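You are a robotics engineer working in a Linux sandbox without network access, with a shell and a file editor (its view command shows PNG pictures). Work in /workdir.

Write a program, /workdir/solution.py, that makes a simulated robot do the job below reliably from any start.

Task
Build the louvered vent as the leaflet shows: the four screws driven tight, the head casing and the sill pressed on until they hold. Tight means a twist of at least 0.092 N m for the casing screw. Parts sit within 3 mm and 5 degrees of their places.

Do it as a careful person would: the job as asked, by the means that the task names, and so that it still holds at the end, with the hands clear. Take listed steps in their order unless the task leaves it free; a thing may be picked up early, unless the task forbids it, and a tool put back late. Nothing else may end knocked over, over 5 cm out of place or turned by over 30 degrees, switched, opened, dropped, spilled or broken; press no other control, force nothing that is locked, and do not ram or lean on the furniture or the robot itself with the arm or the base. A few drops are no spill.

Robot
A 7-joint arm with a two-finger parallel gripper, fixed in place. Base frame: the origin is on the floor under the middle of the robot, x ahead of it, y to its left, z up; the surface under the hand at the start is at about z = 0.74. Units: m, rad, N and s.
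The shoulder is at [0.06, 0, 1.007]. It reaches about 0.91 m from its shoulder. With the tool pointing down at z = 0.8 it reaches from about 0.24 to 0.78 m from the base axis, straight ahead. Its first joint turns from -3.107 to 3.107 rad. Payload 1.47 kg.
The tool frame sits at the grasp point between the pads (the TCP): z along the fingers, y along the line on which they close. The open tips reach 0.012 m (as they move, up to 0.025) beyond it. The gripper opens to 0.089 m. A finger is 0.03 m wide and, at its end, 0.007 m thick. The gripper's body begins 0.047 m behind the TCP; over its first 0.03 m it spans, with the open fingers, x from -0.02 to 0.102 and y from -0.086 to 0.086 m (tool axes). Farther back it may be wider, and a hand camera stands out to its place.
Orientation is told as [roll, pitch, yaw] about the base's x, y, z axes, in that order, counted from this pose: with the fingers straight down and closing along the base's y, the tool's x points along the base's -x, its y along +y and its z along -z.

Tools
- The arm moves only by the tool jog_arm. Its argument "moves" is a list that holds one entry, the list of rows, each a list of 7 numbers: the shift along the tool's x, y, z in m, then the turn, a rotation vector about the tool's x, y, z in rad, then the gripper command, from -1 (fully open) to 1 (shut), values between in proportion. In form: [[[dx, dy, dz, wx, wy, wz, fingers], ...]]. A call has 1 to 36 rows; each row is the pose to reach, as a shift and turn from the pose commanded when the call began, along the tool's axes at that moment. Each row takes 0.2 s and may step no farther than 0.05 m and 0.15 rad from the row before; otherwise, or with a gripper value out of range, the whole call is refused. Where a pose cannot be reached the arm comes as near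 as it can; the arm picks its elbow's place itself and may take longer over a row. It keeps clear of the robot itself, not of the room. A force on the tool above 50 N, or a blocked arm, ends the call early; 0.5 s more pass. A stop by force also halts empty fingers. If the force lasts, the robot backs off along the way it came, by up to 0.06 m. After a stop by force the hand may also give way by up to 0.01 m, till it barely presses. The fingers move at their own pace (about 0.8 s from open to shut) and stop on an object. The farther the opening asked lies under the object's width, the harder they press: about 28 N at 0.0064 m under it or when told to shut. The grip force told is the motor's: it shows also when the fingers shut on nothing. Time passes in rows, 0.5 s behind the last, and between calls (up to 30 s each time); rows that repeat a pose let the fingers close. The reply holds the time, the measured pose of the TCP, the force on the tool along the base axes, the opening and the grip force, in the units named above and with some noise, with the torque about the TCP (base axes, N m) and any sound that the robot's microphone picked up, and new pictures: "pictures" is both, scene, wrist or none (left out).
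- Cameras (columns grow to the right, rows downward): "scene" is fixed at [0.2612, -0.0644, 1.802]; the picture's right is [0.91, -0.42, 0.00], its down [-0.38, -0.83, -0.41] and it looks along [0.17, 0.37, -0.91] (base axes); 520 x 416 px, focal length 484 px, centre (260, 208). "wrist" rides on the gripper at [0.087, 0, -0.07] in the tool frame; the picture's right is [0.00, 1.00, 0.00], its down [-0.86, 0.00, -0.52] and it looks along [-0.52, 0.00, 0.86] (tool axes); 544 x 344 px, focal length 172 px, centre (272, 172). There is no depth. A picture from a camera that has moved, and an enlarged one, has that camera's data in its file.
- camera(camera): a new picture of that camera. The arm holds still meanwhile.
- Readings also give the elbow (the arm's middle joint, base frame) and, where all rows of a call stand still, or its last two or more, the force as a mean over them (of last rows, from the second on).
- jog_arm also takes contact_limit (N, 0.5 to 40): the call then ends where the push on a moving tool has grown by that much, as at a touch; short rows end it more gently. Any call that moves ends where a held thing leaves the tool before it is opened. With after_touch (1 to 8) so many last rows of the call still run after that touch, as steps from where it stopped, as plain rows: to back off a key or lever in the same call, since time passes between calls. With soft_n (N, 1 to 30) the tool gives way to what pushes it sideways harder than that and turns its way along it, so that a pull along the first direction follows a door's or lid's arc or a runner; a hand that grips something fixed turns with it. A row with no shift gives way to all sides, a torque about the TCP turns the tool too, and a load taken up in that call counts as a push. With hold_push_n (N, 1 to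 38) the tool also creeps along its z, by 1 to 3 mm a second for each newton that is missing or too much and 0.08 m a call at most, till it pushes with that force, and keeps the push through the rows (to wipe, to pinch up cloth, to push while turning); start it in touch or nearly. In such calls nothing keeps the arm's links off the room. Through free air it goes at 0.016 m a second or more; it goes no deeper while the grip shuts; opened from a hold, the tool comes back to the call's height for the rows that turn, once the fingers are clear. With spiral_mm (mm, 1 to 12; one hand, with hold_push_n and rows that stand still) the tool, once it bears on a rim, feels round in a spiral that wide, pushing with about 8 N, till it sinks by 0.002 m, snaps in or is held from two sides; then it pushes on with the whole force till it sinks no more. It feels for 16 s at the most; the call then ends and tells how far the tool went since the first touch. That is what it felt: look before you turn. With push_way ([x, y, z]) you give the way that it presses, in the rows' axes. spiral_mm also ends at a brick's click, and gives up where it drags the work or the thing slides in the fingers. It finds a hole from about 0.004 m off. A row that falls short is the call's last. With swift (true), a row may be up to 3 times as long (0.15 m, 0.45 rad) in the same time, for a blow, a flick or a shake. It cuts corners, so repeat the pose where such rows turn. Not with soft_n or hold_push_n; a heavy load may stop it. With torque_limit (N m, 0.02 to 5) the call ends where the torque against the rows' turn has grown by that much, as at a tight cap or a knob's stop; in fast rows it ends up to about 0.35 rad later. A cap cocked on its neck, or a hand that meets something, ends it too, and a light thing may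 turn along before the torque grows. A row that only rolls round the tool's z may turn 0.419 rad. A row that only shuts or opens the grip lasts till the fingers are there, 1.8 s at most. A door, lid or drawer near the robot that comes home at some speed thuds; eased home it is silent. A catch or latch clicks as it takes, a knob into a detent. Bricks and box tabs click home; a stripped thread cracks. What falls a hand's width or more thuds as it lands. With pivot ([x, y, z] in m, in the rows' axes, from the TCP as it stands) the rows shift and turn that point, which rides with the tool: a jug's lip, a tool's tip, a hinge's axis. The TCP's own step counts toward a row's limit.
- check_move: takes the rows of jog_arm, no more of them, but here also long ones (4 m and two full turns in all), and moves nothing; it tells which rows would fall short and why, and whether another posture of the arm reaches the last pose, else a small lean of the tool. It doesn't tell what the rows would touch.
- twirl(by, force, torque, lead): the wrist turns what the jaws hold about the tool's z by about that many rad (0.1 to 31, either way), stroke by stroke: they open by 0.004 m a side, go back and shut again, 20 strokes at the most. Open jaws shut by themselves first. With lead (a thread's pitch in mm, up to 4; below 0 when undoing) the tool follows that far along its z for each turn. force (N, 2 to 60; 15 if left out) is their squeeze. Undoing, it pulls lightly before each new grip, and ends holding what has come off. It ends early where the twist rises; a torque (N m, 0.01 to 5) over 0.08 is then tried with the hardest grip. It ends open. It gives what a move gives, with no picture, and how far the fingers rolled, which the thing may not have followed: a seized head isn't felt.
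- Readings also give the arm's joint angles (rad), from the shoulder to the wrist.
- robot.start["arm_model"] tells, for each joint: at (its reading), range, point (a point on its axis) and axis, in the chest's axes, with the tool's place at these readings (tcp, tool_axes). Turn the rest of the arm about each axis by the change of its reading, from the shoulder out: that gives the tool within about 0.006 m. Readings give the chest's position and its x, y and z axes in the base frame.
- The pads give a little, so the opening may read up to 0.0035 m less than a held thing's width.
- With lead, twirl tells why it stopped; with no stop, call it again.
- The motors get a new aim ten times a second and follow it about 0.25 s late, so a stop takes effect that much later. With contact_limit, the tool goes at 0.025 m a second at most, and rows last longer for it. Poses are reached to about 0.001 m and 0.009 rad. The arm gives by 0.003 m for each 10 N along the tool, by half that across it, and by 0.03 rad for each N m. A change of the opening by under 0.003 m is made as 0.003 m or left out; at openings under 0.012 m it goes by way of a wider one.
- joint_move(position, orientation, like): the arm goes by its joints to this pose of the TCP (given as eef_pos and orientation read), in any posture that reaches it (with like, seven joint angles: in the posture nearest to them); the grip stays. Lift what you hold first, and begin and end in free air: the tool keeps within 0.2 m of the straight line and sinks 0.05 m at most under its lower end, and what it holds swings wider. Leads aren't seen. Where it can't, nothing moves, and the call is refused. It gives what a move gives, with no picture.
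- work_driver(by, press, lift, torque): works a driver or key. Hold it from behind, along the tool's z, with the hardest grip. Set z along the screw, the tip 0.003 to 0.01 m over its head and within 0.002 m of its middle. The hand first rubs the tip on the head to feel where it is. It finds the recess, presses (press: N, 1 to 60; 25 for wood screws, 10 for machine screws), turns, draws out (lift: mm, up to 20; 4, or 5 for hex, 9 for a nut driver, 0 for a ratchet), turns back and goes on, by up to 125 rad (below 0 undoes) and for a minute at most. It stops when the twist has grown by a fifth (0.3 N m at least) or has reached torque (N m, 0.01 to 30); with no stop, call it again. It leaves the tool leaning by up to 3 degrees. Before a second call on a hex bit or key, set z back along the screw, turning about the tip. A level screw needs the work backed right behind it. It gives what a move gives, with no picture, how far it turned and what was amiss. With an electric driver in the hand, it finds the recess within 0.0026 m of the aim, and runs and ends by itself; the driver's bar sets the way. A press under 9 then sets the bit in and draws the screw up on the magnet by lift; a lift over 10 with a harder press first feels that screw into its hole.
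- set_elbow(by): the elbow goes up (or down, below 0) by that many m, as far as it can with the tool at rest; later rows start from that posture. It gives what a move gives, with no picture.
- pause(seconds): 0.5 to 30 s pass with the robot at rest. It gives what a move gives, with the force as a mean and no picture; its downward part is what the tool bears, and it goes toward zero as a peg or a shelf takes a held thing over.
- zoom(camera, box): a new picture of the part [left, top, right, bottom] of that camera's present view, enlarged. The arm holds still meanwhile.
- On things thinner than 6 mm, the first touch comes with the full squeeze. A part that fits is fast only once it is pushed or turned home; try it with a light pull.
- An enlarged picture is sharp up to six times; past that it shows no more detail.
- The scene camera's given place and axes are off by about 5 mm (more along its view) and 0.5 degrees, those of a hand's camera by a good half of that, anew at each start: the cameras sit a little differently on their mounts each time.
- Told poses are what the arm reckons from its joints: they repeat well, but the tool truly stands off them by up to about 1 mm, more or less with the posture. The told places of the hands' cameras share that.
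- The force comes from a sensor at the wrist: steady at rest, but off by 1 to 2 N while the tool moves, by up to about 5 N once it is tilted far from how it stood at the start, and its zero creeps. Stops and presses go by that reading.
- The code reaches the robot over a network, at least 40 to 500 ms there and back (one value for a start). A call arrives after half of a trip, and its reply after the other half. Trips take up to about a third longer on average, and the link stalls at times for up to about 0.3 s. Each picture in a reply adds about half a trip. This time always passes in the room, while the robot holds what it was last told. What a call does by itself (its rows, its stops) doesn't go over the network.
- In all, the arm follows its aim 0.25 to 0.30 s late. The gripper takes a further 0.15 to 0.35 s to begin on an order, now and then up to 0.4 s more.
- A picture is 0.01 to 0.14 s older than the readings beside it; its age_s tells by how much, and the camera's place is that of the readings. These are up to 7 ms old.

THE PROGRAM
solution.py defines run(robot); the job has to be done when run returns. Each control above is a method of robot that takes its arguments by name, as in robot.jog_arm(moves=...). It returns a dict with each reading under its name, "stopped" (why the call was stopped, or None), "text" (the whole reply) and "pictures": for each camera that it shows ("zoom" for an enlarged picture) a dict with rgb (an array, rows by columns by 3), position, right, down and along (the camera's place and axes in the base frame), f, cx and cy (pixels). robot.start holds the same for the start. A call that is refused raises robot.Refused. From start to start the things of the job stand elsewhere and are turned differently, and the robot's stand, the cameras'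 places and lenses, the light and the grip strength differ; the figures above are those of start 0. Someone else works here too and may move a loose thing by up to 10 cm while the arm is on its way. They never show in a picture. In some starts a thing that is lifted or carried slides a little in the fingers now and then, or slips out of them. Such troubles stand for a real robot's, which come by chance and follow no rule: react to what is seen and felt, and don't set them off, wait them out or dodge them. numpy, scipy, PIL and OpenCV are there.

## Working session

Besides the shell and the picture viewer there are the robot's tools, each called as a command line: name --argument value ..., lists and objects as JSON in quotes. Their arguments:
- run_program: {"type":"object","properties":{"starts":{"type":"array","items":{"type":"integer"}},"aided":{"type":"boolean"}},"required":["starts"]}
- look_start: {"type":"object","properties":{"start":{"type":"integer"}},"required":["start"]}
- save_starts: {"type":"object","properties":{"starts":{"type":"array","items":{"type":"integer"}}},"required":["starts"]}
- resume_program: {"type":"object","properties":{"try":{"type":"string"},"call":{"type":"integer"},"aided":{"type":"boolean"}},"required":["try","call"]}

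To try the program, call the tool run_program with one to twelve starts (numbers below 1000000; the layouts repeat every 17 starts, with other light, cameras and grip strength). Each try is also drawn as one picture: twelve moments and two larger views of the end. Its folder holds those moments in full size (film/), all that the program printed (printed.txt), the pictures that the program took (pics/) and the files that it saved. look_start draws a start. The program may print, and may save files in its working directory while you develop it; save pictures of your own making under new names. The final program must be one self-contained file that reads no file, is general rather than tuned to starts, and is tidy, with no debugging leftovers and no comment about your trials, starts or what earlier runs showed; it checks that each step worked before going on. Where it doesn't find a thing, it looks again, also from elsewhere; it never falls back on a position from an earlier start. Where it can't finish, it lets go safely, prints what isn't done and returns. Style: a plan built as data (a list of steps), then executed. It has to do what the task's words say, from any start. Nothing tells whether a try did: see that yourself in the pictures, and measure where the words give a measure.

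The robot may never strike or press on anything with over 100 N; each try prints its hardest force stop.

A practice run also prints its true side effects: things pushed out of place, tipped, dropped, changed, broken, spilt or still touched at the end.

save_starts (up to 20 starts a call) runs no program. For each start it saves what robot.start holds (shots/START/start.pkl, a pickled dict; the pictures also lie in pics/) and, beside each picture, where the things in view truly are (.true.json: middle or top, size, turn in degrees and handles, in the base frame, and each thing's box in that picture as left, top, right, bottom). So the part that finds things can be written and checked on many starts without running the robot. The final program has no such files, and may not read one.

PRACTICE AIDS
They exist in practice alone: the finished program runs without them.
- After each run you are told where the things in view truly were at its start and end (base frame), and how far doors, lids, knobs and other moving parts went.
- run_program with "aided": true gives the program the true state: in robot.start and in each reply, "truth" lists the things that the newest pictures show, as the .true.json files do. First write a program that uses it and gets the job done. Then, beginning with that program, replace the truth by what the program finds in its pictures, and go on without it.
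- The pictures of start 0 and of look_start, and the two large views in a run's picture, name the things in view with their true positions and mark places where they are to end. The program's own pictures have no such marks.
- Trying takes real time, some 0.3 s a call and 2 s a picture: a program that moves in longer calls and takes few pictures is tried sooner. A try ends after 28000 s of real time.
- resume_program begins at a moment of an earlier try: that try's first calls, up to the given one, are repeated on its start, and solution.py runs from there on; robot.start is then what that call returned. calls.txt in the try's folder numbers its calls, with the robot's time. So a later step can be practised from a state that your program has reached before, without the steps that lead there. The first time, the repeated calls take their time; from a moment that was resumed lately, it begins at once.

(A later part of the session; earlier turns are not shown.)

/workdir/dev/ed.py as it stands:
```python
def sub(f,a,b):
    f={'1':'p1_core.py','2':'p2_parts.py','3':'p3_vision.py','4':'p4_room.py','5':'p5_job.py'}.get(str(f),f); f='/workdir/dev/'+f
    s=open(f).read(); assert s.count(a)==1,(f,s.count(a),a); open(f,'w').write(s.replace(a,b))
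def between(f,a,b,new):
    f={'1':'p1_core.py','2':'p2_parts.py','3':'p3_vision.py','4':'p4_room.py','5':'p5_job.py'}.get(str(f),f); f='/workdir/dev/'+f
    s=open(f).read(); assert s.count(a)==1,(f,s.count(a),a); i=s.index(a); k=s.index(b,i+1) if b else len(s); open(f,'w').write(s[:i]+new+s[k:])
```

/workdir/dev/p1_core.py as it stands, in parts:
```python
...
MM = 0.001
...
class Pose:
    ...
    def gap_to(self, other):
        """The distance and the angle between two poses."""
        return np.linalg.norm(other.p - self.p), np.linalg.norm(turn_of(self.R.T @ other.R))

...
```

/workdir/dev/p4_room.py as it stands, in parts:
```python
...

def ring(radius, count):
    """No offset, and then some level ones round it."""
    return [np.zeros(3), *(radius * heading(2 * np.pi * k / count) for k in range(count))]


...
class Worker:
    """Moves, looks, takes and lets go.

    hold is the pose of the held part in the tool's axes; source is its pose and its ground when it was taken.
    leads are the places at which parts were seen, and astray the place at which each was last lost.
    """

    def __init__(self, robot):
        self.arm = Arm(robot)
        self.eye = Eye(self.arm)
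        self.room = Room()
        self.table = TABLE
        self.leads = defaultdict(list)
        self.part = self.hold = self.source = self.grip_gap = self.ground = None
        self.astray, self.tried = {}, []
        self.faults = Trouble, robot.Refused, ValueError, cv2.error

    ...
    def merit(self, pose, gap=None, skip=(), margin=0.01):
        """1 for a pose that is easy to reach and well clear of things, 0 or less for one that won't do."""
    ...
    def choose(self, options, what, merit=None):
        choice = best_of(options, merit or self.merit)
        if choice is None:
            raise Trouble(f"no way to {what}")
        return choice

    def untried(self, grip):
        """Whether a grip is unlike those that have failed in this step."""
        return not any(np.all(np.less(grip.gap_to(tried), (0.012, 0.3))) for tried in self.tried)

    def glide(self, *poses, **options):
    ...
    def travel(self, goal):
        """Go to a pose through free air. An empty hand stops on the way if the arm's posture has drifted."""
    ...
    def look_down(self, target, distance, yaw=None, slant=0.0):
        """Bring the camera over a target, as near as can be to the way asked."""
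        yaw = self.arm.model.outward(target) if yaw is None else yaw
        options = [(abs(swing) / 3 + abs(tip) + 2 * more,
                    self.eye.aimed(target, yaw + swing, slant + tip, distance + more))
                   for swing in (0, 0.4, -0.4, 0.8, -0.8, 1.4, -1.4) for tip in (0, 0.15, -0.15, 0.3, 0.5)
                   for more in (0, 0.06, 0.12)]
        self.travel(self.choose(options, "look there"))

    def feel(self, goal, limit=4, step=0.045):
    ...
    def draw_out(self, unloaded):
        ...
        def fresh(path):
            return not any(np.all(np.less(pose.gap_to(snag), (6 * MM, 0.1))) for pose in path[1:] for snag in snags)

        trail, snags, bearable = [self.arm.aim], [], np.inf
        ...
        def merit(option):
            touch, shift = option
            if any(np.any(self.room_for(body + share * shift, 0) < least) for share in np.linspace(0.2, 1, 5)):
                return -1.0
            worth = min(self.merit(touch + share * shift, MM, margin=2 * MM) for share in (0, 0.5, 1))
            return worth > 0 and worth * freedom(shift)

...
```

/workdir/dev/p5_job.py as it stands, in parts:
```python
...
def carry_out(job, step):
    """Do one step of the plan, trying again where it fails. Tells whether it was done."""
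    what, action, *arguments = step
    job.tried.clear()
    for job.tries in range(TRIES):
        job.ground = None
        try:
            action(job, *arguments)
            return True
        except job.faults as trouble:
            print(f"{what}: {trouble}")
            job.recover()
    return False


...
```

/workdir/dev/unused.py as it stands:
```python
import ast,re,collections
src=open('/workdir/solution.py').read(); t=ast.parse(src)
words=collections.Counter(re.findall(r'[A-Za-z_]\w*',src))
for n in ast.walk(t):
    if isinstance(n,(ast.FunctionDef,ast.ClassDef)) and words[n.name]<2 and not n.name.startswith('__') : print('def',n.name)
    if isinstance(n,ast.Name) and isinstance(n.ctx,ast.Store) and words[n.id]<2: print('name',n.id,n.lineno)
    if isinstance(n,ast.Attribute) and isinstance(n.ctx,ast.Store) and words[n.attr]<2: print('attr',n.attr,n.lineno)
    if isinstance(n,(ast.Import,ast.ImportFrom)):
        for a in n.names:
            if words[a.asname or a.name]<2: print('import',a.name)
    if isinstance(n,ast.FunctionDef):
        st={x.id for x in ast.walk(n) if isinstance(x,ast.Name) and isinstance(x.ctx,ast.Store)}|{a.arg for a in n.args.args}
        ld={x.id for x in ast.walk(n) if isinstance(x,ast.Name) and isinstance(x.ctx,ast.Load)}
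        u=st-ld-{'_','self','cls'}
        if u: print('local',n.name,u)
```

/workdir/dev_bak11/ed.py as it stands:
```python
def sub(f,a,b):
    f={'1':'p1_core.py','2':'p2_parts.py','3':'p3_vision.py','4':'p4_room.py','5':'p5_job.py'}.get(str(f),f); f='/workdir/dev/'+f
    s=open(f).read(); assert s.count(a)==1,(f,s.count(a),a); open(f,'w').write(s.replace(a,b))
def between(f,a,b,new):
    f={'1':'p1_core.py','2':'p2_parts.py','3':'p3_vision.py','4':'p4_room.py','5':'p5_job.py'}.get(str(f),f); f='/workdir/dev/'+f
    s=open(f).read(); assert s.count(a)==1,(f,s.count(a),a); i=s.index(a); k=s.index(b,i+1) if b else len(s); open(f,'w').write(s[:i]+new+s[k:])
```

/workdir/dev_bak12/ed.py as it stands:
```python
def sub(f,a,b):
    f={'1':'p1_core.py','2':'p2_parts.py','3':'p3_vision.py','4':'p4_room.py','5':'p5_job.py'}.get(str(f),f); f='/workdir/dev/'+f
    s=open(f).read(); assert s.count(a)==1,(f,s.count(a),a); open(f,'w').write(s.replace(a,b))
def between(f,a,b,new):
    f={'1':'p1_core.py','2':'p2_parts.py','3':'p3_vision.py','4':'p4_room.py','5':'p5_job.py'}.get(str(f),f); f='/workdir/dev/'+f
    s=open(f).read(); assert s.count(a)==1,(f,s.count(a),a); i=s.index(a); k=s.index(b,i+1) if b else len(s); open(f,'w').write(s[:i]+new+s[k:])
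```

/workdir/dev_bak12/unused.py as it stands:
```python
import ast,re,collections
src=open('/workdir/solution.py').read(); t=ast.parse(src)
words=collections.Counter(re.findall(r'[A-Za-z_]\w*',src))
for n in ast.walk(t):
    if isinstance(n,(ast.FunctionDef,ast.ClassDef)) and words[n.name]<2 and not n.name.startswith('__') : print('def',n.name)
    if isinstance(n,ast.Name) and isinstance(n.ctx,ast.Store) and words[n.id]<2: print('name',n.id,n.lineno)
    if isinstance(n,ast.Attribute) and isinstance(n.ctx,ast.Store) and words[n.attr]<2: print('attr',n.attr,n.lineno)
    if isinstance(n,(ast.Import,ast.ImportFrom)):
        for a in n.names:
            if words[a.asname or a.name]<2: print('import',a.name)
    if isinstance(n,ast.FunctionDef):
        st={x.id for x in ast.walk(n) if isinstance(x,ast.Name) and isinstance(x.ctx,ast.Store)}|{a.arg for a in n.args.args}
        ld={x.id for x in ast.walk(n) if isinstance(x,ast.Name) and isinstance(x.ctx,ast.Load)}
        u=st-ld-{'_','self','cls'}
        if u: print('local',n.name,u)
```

```bash
cd /workdir; awk -F'[][]' '$2>=160 && $2<=262' runs/122_start205/log.txt | grep -v "search\|FITS" | cut -c1-330 | grep -v "^ *\[ *-\?[01]\." | head -90; cat runs/122_start205/printed.txt
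```

```text
[161]    feel short -0.0 tcp [-291.7 -120.    60.6] q [ 1.7  0.5 -0.3  1.9  0.7  0.6  1.7]
[162]    shut slat True 6.8 tool z [-34.  -0. -94.]
[166]     jog_arm {'contact_limit': 4} stop: stopped in row 1: touch [] F [0.2, -0.2, -0.6] M [0.01, 0.02, -0.02] gap 0.0072 z 0.8377
[166]    feel short 35.4 tcp [154.6  -7.8  97.8] q [ 0.9  0.6 -0.6  1.9  1.3  1.2  2.1]
[168]     jog_arm {'contact_limit': 4} stop: stopped in row 1: touch [] F [-0.1, -0.2, -0.5] M [0.0, 0.0, -0.05] gap 0.0072 z 0.8371
[168]    feel short 33.5 tcp [152.5  -8.1  97.2] q [ 0.9  0.6 -0.6  1.9  1.3  1.2  2.1]
[170]     jog_arm {'contact_limit': 4} stop: stopped in row 1: touch [] F [0.2, -0.1, -0.6] M [0.0, 0.02, -0.02] gap 0.0072 z 0.8361
[170]    feel short 33.2 tcp [153.2  -9.9  96.2] q [ 0.9  0.6 -0.6  1.9  1.3  1.2  2.1]
[172]     jog_arm {'contact_limit': 4} stop: stopped in row 2: touch [] F [0.2, -0.4, -0.5] M [0.01, 0.03, -0.03] gap 0.0072 z 0.8351
[172]    feel short 32.0 tcp [152.4  -4.3  95.2] q [ 0.9  0.6 -0.6  1.9  1.3  1.2  2.1]
[174]     jog_arm {'contact_limit': 4} stop: stopped in row 2: touch [] F [0.1, 0.1, 0.1] M [-0.02, 0.06, -0.04] gap 0.0072 z 0.8331
[174]    feel short 30.1 tcp [151.7  -7.3  93.2] q [ 0.9  0.6 -0.6  1.9  1.3  1.2  2.1]
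[175] PRINT slat 7: the slat does not go into its grooves
[179]     jog_arm {'contact_limit': 2.5} stop: stopped in row 4: touch [] F [0.3, 0.5, 1.5] M [0.04, 0.06, -0.06] gap 0.0072 z 0.8576
[179]    feel short 27.3 tcp [-289.5  -33.9  117.7] q [ 1.2  0.7  0.   1.5  0.5  1.  -0.2]
[192]    UNWIND [ 0.4  0.4  1.1  1.9 -0.5  0.7  0.4] [ 1.4  0.2  0.   1.9 -0.   0.6  0. ] took 2.1000000000000227
[194]    SURVEY slat 1.3682719591771255 0.8798979516747215 [-286.5  -31.8   29.1] [[ 0.4 -0.   0.9]
[194]    GRIP 0.325 0.067 [ 0. -0. -1.] [ 0. 18. 29.] None
[198]    feel short -0.4 tcp [-285.9  -31.5   46.7] q [ 1.5  0.8 -0.1  1.3  0.1  1.   0.9]
[199]    shut slat True 58.0 tool z [   1.   -1. -100.]
[199]    draw out [(array([0., 0., 3.]), np.float64(0.0)), (array([ 0.,  0., 78.]), np.float64(0.0))] 0.03899999999999998 [0.  1.1 2.6]
[200]    feel short 1.3 tcp [-285.8  -31.6   48.8] q [ 1.5  0.8 -0.1  1.3  0.1  1.   0.9]
[201]    feel short 1.1 tcp [-285.6  -31.6  124. ] q [ 1.5  0.7 -0.1  1.3  0.1  1.1  0.9]
[201] PRINT slat 7: the slat cannot be put in as it is held
[205]     jog_arm {'contact_limit': 2.5} stop: stopped in row 13: touch [] F [-0.1, -0.1, 0.7] M [-0.01, 0.03, 0.01] gap 0.058 z 0.7885
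[205]    feel short 5.5 tcp [-353.8  -36.6   48.6] q [ 1.2  1.   0.5  1.  -0.5  1.1 -2.2]
[210]    UNWIND [ 0.2  0.6  1.   2.   0.9  0.6 -2. ] [ 1.1  0.4 -0.   2.   1.3  1.  -2.2] took 2.0
[217]     jog_arm {} stop: stopped in row 3: the arm was blocked (arm near the robot's body); the commanded pose is now the measured one [] F [0.7, -1.0, -4.5] M [0.22, -0.29, 0.1] gap 0.0848 z 0.9407
[217]    FOLLOW stopped in row 3: the arm was blocked (arm near the robot's body); the commanded pose is now the measured one q [ 188.   52.   18.  167. -119.  129.  211.] want [ 201.   57.    0.  168. -115.  119.  215.] off (np.float64(0.03485105122128745), np.float64(0.006213240793046491)) t: 446.3 | eef_pos: [-0.0265, 0.6115,
[217] PRINT slat 7: the arm was stopped on its way: stopped in row 3: the arm was blocked (arm near th
[222]    UNWIND [ 0.1  0.7  1.1  2.   0.7  0.6 -1.9] [ 1.1  0.4 -0.   2.   1.3  1.  -2.2] took 2.2000000000000455
[229]     jog_arm {} stop: stopped in row 3: the arm was blocked (arm near the robot's body); the commanded pose is now the measured one [] F [0.1, -0.8, -2.8] M [0.14, -0.19, 0.06] gap 0.0848 z 0.9461
[229]    FOLLOW stopped in row 3: the arm was blocked (arm near the robot's body); the commanded pose is now the measured one q [ 188.   51.   18.  166. -119.  129.  210.] want [ 201.   57.    0.  168. -115.  119.  215.] off (np.float64(0.04021760850028628), np.float64(0.0036510885886448068)) t: 475.3 | eef_pos: [-0.0258, 0.6125
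[229] PRINT slat 7: the arm was stopped on its way: stopped in row 3: the arm was blocked (arm near th
[234]    UNWIND [ 0.1  0.6  1.1  2.   0.8  0.6 -1.9] [ 1.1  0.4 -0.   2.   1.3  1.  -2.2] took 2.2999999999999545
[242]     jog_arm {} stop: stopped in row 3: the arm was blocked (arm near the robot's body); the commanded pose is now the measured one [] F [0.6, -1.1, -4.6] M [0.24, -0.31, 0.11] gap 0.0848 z 0.9395
[242]    FOLLOW stopped in row 3: the arm was blocked (arm near the robot's body); the commanded pose is now the measured one q [ 187.   52.   18.  167. -119.  128.  211.] want [ 201.   57.    0.  168. -115.  119.  215.] off (np.float64(0.033619999697381435), np.float64(0.006368031752911579)) t: 506.1 | eef_pos: [-0.0256, 0.6122
[242] PRINT slat 7: the arm was stopped on its way: stopped in row 3: the arm was blocked (arm near th
[247]    UNWIND [ 0.1  0.7  1.1  2.   0.7  0.6 -1.9] [ 1.1  0.3 -0.   2.   1.3  1.  -2.2] took 2.199999999999932
[257]    SURVEY slat 1.4610096674468986 0.8750586294530959 [-354.4  -36.3   28.8] [[-0. -0.  1.]
[257]    GRIP 0.825 0.06502369792476596 [ 0.3  0.3 -0.9] [-6.1 13.6 34.5] (8, 0.024)
[260]    feel short -0.6 tcp [-359.7  -31.    41.5] q [ 1.3  1.1  0.5  1.  -1.   1.2 -1.9]
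[261]    shut slat True 56.0 tool z [ 27.  34. -90.]
[261]    draw out [(array([0., 0., 3.]), np.float64(0.0)), (array([ 0.,  0., 78.]), np.float64(0.0))] 0.03900000000000091 [-0.1  0.1  0.1]
[262]    feel short 0.7 tcp [-359.9  -30.4   44.5] q [ 1.3  1.1  0.5  1.  -1.   1.2 -1.9]
[175] slat 7: the slat does not go into its grooves
[201] slat 7: the slat cannot be put in as it is held
[217] slat 7: the arm was stopped on its way: stopped in row 3: the arm was blocked (arm near th
[229] slat 7: the arm was stopped on its way: stopped in row 3: the arm was blocked (arm near th
[242] slat 7: the arm was stopped on its way: stopped in row 3: the arm was blocked (arm near th
[420] stand screw 2: the screw is no longer seen where it was
[702] The vent is built.
```

```bash
cd /workdir; grep -h "FOLLOW" runs/{09,1}*/log.txt | grep -v "left the tool\|: touch" | cut -c1-210 | sed 's/; the commanded pose is now the measured one//' | tail -30; grep -l "near the robot" runs/*/log.txt
```

```text
[593]    FOLLOW fell short q [-11.  50.  50. 172. -28.  99. -29.] want [ 31.  43.   0. 171.  -1. 100. -47.] off (np.float64(0.016062378404209134), np.float64(0.005000000000000001)) t: 1104.5 | eef_pos: [0.6083,
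[539]    FOLLOW fell short q [ 85.  39.  34. 185. -16.  93.  48.] want [116.  36.   0. 183.  -0.  95.  37.] off (np.float64(0.01385532388650662), np.float64(0.002999332925835502)) t: 901.0 | eef_pos: [0.2815, 0
[571]    FOLLOW fell short q [ 54.  29.   4. 196.  -2.  89. -20.] want [ 57.  27.   0. 195.  -1.  92. -21.] off (np.float64(0.014413882197381883), np.float64(0.0)) t: 944.8 | eef_pos: [0.502, 0.2845, 0.8703] | 
[517]    FOLLOW fell short q [  79.   90.    1.   93.  -91.  122. -155.] want [  79.   88.    0.   92.  -89.  122. -156.] off (np.float64(0.008656025465506942), np.float64(0.004212025356281309)) t: 944.4 | eef_
[609]    FOLLOW fell short q [ 88.  81.   9. 116.  -8. 117.  18.] want [ 93.  80.   0. 113.   0. 121.  14.] off (np.float64(0.020525837376341033), np.float64(0.0036055508594387276)) t: 1092.4 | eef_pos: [0.4588
[640]    FOLLOW fell short q [ 42.  96.  12.  90.  -9. 128. -27.] want [ 47.  95.   0.  86.  -0. 133. -31.] off (np.float64(0.020909567188251443), np.float64(0.0045860650802206455)) t: 1147.2 | eef_pos: [0.6795
[593]    FOLLOW fell short q [-10.   6.  23. 226.  -2.  82.  14.] want [ 13.   5.   0. 224.  -0.  85.  13.] off (np.float64(0.009504209593648559), np.float64(0.0010000000000000005)) t: 1109.2 | eef_pos: [0.5058
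[624]    FOLLOW fell short q [-80.  27.  30. 201. -10.  88. -44.] want [-52.  24.   0. 199.  -0.  91. -52.] off (np.float64(0.014312931216211536), np.float64(0.002236067902964183)) t: 1163.3 | eef_pos: [0.506, 
[514]    FOLLOW fell short q [  66.   67.   26.  118.  -89.  128. -152.] want [  82.   64.    0.  119.  -73.  122. -159.] off (np.float64(0.008560653794450007), np.float64(0.010593362036073592)) t: 995.7 | eef_
[636]    FOLLOW fell short q [ 77.  67.  35. 144. -24. 108.  38.] want [102.  63.   0. 141.  -0. 110.  24.] off (np.float64(0.015227934856703316), np.float64(0.0)) t: 1195.9 | eef_pos: [0.3882, 0.5388, 0.8658] 
[667]    FOLLOW fell short q [ 40.  67.  17. 140. -12. 108. -20.] want [ 53.  64.   0. 138.  -0. 112. -26.] off (np.float64(0.019026297590440465), np.float64(0.005097841299674249)) t: 1244.8 | eef_pos: [0.6088,
[472]    FOLLOW fell short q [ 80.  67.   1. 116.  72. 120. 161.] want [ 80.  67.   0. 114.  73. 122. 161.] off (np.float64(0.008642552806217872), np.float64(0.011615348415744447)) t: 854.1 | eef_pos: [0.4417, 
[492]    FOLLOW fell short q [ 52.  64.  -5. 122.  78. 123. 153.] want [ 49.  64.   0. 120.  74. 124. 156.] off (np.float64(0.009113431192430908), np.float64(0.00806225369649164)) t: 885.5 | eef_pos: [0.5894, 0
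[571]    FOLLOW fell short q [106.  72.   8. 131. -10. 110.  30.] want [111.  71.   0. 131.  -5. 111.  29.] off (np.float64(0.008236504112789696), np.float64(0.03212885338175108)) t: 1023.8 | eef_pos: [0.3548, 
[578]    FOLLOW fell short q [104.  70.   8. 135.  -6. 110.  35.] want [110.  68.   0. 132.  -0. 114.  32.] off (np.float64(0.01634808857328597), np.float64(0.004242404654084576)) t: 1035.3 | eef_pos: [0.3521, 
[604]    FOLLOW fell short q [ 67.  61.  -9. 148.   5. 105. -21.] want [ 60.  60.   0. 145.  -0. 109. -18.] off (np.float64(0.017828909108523767), np.float64(0.004472135358714382)) t: 1075.3 | eef_pos: [0.5726,
[217]    FOLLOW stopped in row 3: the arm was blocked (arm near the robot's body) q [ 188.   52.   18.  167. -119.  129.  211.] want [ 201.   57.    0.  168. -115.  1
[229]    FOLLOW stopped in row 3: the arm was blocked (arm near the robot's body) q [ 188.   51.   18.  166. -119.  129.  210.] want [ 201.   57.    0.  168. -115.  1
[242]    FOLLOW stopped in row 3: the arm was blocked (arm near the robot's body) q [ 187.   52.   18.  167. -119.  128.  211.] want [ 201.   57.    0.  168. -115.  1
[670]    FOLLOW fell short q [120.  58.   1. 152.  -0. 103.  41.] want [120.  57.   0. 151.   0. 106.  41.] off (np.float64(0.011825819210524096), np.float64(0.0028284268890438886)) t: 1255.1 | eef_pos: [0.2815
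[700]    FOLLOW fell short q [ 91.  43. -26. 178.  14.  95. -20.] want [ 68.  40.   0. 176.  -0.  98. -11.] off (np.float64(0.015466415227841345), np.float64(0.003001332703316999)) t: 1300.5 | eef_pos: [0.5014,
[556]    FOLLOW fell short q [ 133.   92.  -31.  107.  -82.  137. -124.] want [ 117.   89.    0.  104. -104.  149. -120.] off (np.float64(0.009238103808870713), np.float64(0.003206736317429789)) t: 1078.9 | eef
[574]    FOLLOW fell short q [ 105.   96.  -37.  104.  -80.  132. -127.] want [  86.   92.    0.  101. -107.  145. -122.] off (np.float64(0.008868148035907929), np.float64(0.0011180060818688528)) t: 1109.8 | ee
[660]    FOLLOW fell short q [103.  60. -12. 150.   8. 104.  12.] want [ 95.  59.   0. 148.   0. 107.  16.] off (np.float64(0.014171450172794598), np.float64(0.0024458126072959786)) t: 1257.5 | eef_pos: [0.4223
[696]    FOLLOW fell short q [ 60.  72. -21. 133.  16. 111. -41.] want [ 45.  69.   0. 130.  -0. 115. -33.] off (np.float64(0.018724849799130517), np.float64(0.005476311646537121)) t: 1313.9 | eef_pos: [0.6421,
[501]    FOLLOW fell short q [ 28.  72.   0. 101.  52. 143. 151.] want [ 29.  73.   0.  97.  52. 146. 152.] off (np.float64(0.008493852906077601), np.float64(0.004793012299867771)) t: 870.0 | eef_pos: [0.6597, 
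[594]    FOLLOW fell short q [ 73.  42.  16. 178.  -7.  95.  14.] want [ 87.  40.   0. 177.   1.  97.   9.] off (np.float64(0.01160560209553995), np.float64(0.0)) t: 1008.7 | eef_pos: [0.4223, 0.4325, 0.8698] |
[626]    FOLLOW fell short q [ 13.  62.  29. 149. -19. 105. -33.] want [ 35.  59.   0. 147.  -0. 108. -44.] off (np.float64(0.020052680618810083), np.float64(0.008602319333560036)) t: 1061.4 | eef_pos: [0.6424,
[576]    FOLLOW fell short q [ 73.  29.  26. 198.  -9.  89.  26.] want [ 98.  27.   0. 196.  -0.  91.  19.] off (np.float64(0.012416923934695026), np.float64(0.005999999999999999)) t: 1143.5 | eef_pos: [0.3518,
[605]    FOLLOW fell short q [ 30.  39.  11. 183.  -5.  93. -36.] want [ 39.  37.   0. 181.   0.  97. -40.] off (np.float64(0.015659182609574433), np.float64(0.001999999999999999)) t: 1203.8 | eef_pos: [0.5729,
runs/108_start158/log.txt
runs/112_start148/log.txt
runs/122_start205/log.txt
```

```bash
cd /workdir; grep "FOLLOW" runs/122_start205/log.txt | head -1 | cut -c300-900; sed -n 205,232p runs/122_start205/calls.txt | cut -c1-150; ls runs/122_start205/film
```

```text
.3 | eef_pos: [-0.0265, 0.6115, 0.9407] | orientation: [0.01, 1.014, -2.637] | force: [0.7, -1.0, -4.5] | moment: [0.22, -0.29, 0.1] | finger_gap: 0.0848 | finger_force: 0.0 | joint angles: [1.878, 0.518, 0.1
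205 421.0 s jog_arm
206 422.2 s jog_arm
207 423.1 s jog_arm
208 424.3 s jog_arm
209 429.9 s jog_arm
210 431.9 s joint_move
211 433.2 s jog_arm
212 433.4 s zoom
213 434.9 s jog_arm
214 435.0 s zoom
215 442.3 s jog_arm
216 445.1 s jog_arm
217 446.3 s jog_arm
218 447.8 s jog_arm
219 448.6 s jog_arm
220 456.0 s jog_arm
221 458.9 s jog_arm
222 461.1 s joint_move
223 462.4 s jog_arm
224 462.5 s zoom
225 463.9 s jog_arm
226 464.1 s zoom
227 471.4 s jog_arm
228 474.2 s jog_arm
229 475.3 s jog_arm
230 476.8 s jog_arm
231 477.6 s jog_arm
232 485.2 s jog_arm
00_0s.png
01_42s.png
02_88s.png
03_148s.png
04_216s.png
05_305s.png
06_430s.png
07_610s.png
08_794s.png
09_984s.png
10_1151s.png
11_1304s.png
```

```bash
cd /workdir; grep -h "near the robot" runs/108_start158/log.txt runs/112_start148/log.txt | cut -c1-330 | head; cd dev; cat > e_.py <<'E'
from ed import *
sub(4,'''        self.travel(self.choose(options, "look there"))
''','''        pose = self.choose(options, "look there", lambda pose: unlike(pose, self.balked) and self.merit(pose))
        self.balked.append(pose)
        self.travel(pose)
        self.balked.pop()
''')
sub(4,'''        return not any(np.all(np.less(grip.gap_to(tried), (0.012, 0.3))) for tried in self.tried)
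''','''        return unlike(grip, self.tried)
''')
sub(4,'''def ring(radius, count):''','''def unlike(pose, others, distance=0.012, angle=0.3):
    return not any(np.all(np.less(pose.gap_to(other), (distance, angle))) for other in others)


def ring(radius, count):''')
sub(4,'unlike(pose, self.balked) and','unlike(pose, self.balked, 0.15) and')
sub(4,'''            return not any(np.all(np.less(pose.gap_to(snag), (6 * MM, 0.1))) for pose in path[1:] for snag in snags)
''','''            return all(unlike(pose, snags, 6 * MM, 0.1) for pose in path[1:])
''')
sub(4,'''        self.astray, self.tried = {}, []
''','''        self.astray, self.tried, self.balked = {}, [], []
''')
sub(4,'''    leads are the places at which parts were seen, and astray the place at which each was last lost.
''','''    leads are the places at which parts were seen, and astray the place at which each was last lost.
    tried are the grips that have failed, and balked the viewpoints that the arm did not get to.
''')
sub(5,'''    job.tried.clear()
    for job.tries''','''    job.tried, job.balked = [], []
    for job.tries''')
E
python3 e_.py; grep -n "balked" p?_*.py; awk 'length>120' p4_room.py | grep -v note
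```

```text
[244]     jog_arm {} stop: stopped in row 19: the arm was blocked (arm near the robot's body); the commanded pose is now the measured one [] F [-1.2, 0.6, 2.0] M [-0.05, 0.28, -0.1] gap 0.0853 z 0.8981
[244]    FOLLOW stopped in row 19: the arm was blocked (arm near the robot's body); the commanded pose is now the measured one q [192.  73.  -2. 139. -82. 159. 214.] want [194.  73.   0. 139. -88. 161. 226.] off (np.float64(0.014209658007683552), np.float64(0.11861993613233308)) t: 576.5 | eef_pos: [0.0544, 0.5682, 0.8981] | ori
[241]     jog_arm {} stop: stopped in row 19: the arm was blocked (arm near the robot's body); the commanded pose is now the measured one [] F [-0.8, -0.2, -0.5] M [-0.02, -0.09, 0.04] gap 0.0853 z 0.8912
[241]    FOLLOW stopped in row 19: the arm was blocked (arm near the robot's body); the commanded pose is now the measured one q [194.  52. -20. 173. -63. 153. 198.] want [187.  52.   0. 172. -83. 158. 239.] off (np.float64(0.0420450867136551), np.float64(0.3574982777650472)) t: 480.5 | eef_pos: [0.1272, 0.4733, 0.8912] | orient
p4_room.py:149:    tried are the grips that have failed, and balked the viewpoints that the arm did not get to.
p4_room.py:159:        self.astray, self.tried, self.balked = {}, [], []
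p4_room.py:274:        pose = self.choose(options, "look there", lambda pose: unlike(pose, self.balked, 0.15) and self.merit(pose))
p4_room.py:275:        self.balked.append(pose)
p4_room.py:277:        self.balked.pop()
p5_job.py:1134:    job.tried, job.balked = [], []
```

```bash
cd /workdir/dev; python3 mk.py final; awk 'length>120' ../solution.py; grep -n "note(\|LOG\|Proxy\|truth" ../solution.py; python3 unused.py; wc -l ../solution.py; cp ../solution.py ../final_123.py; cat mk.py
```

```text
def run
2529 ../solution.py
"""mk.py [final] | [stop=STEP] [from=RUNDIR:STEP]"""
import sys,pickle,glob
src=''.join(open(f).read() for f in sorted(glob.glob('/workdir/dev/p[0-9]_*.py')))
a=dict((x.split('=',1)+[''])[:2] for x in sys.argv[1:])
if 'final' in a:
    import re; src=re.sub(r'(?m)^ *(note\(|LOG\.append\().*\n','',src)
else:
    src+=open('/workdir/dev/wrap.py').read()
    res=None
    if 'from' in a:
        d,what,*stp=a['from'].split(':'); d=glob.glob(f'/workdir/runs/{d}*')[0]
        n,state=pickle.load(open(d+'/log.pkl','rb'))[1][what]; res=pickle.dumps(((stp or [what])[0],n,state)); print('resume',d,'call',n)
    src+=f'STOP={a.get("stop")!r}\nRESUME={res!r}\n'
    if 'extra' in a: src+=open(a['extra']).read()
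open('/workdir/solution.py','w').write(src); compile(src,'s','exec')
```

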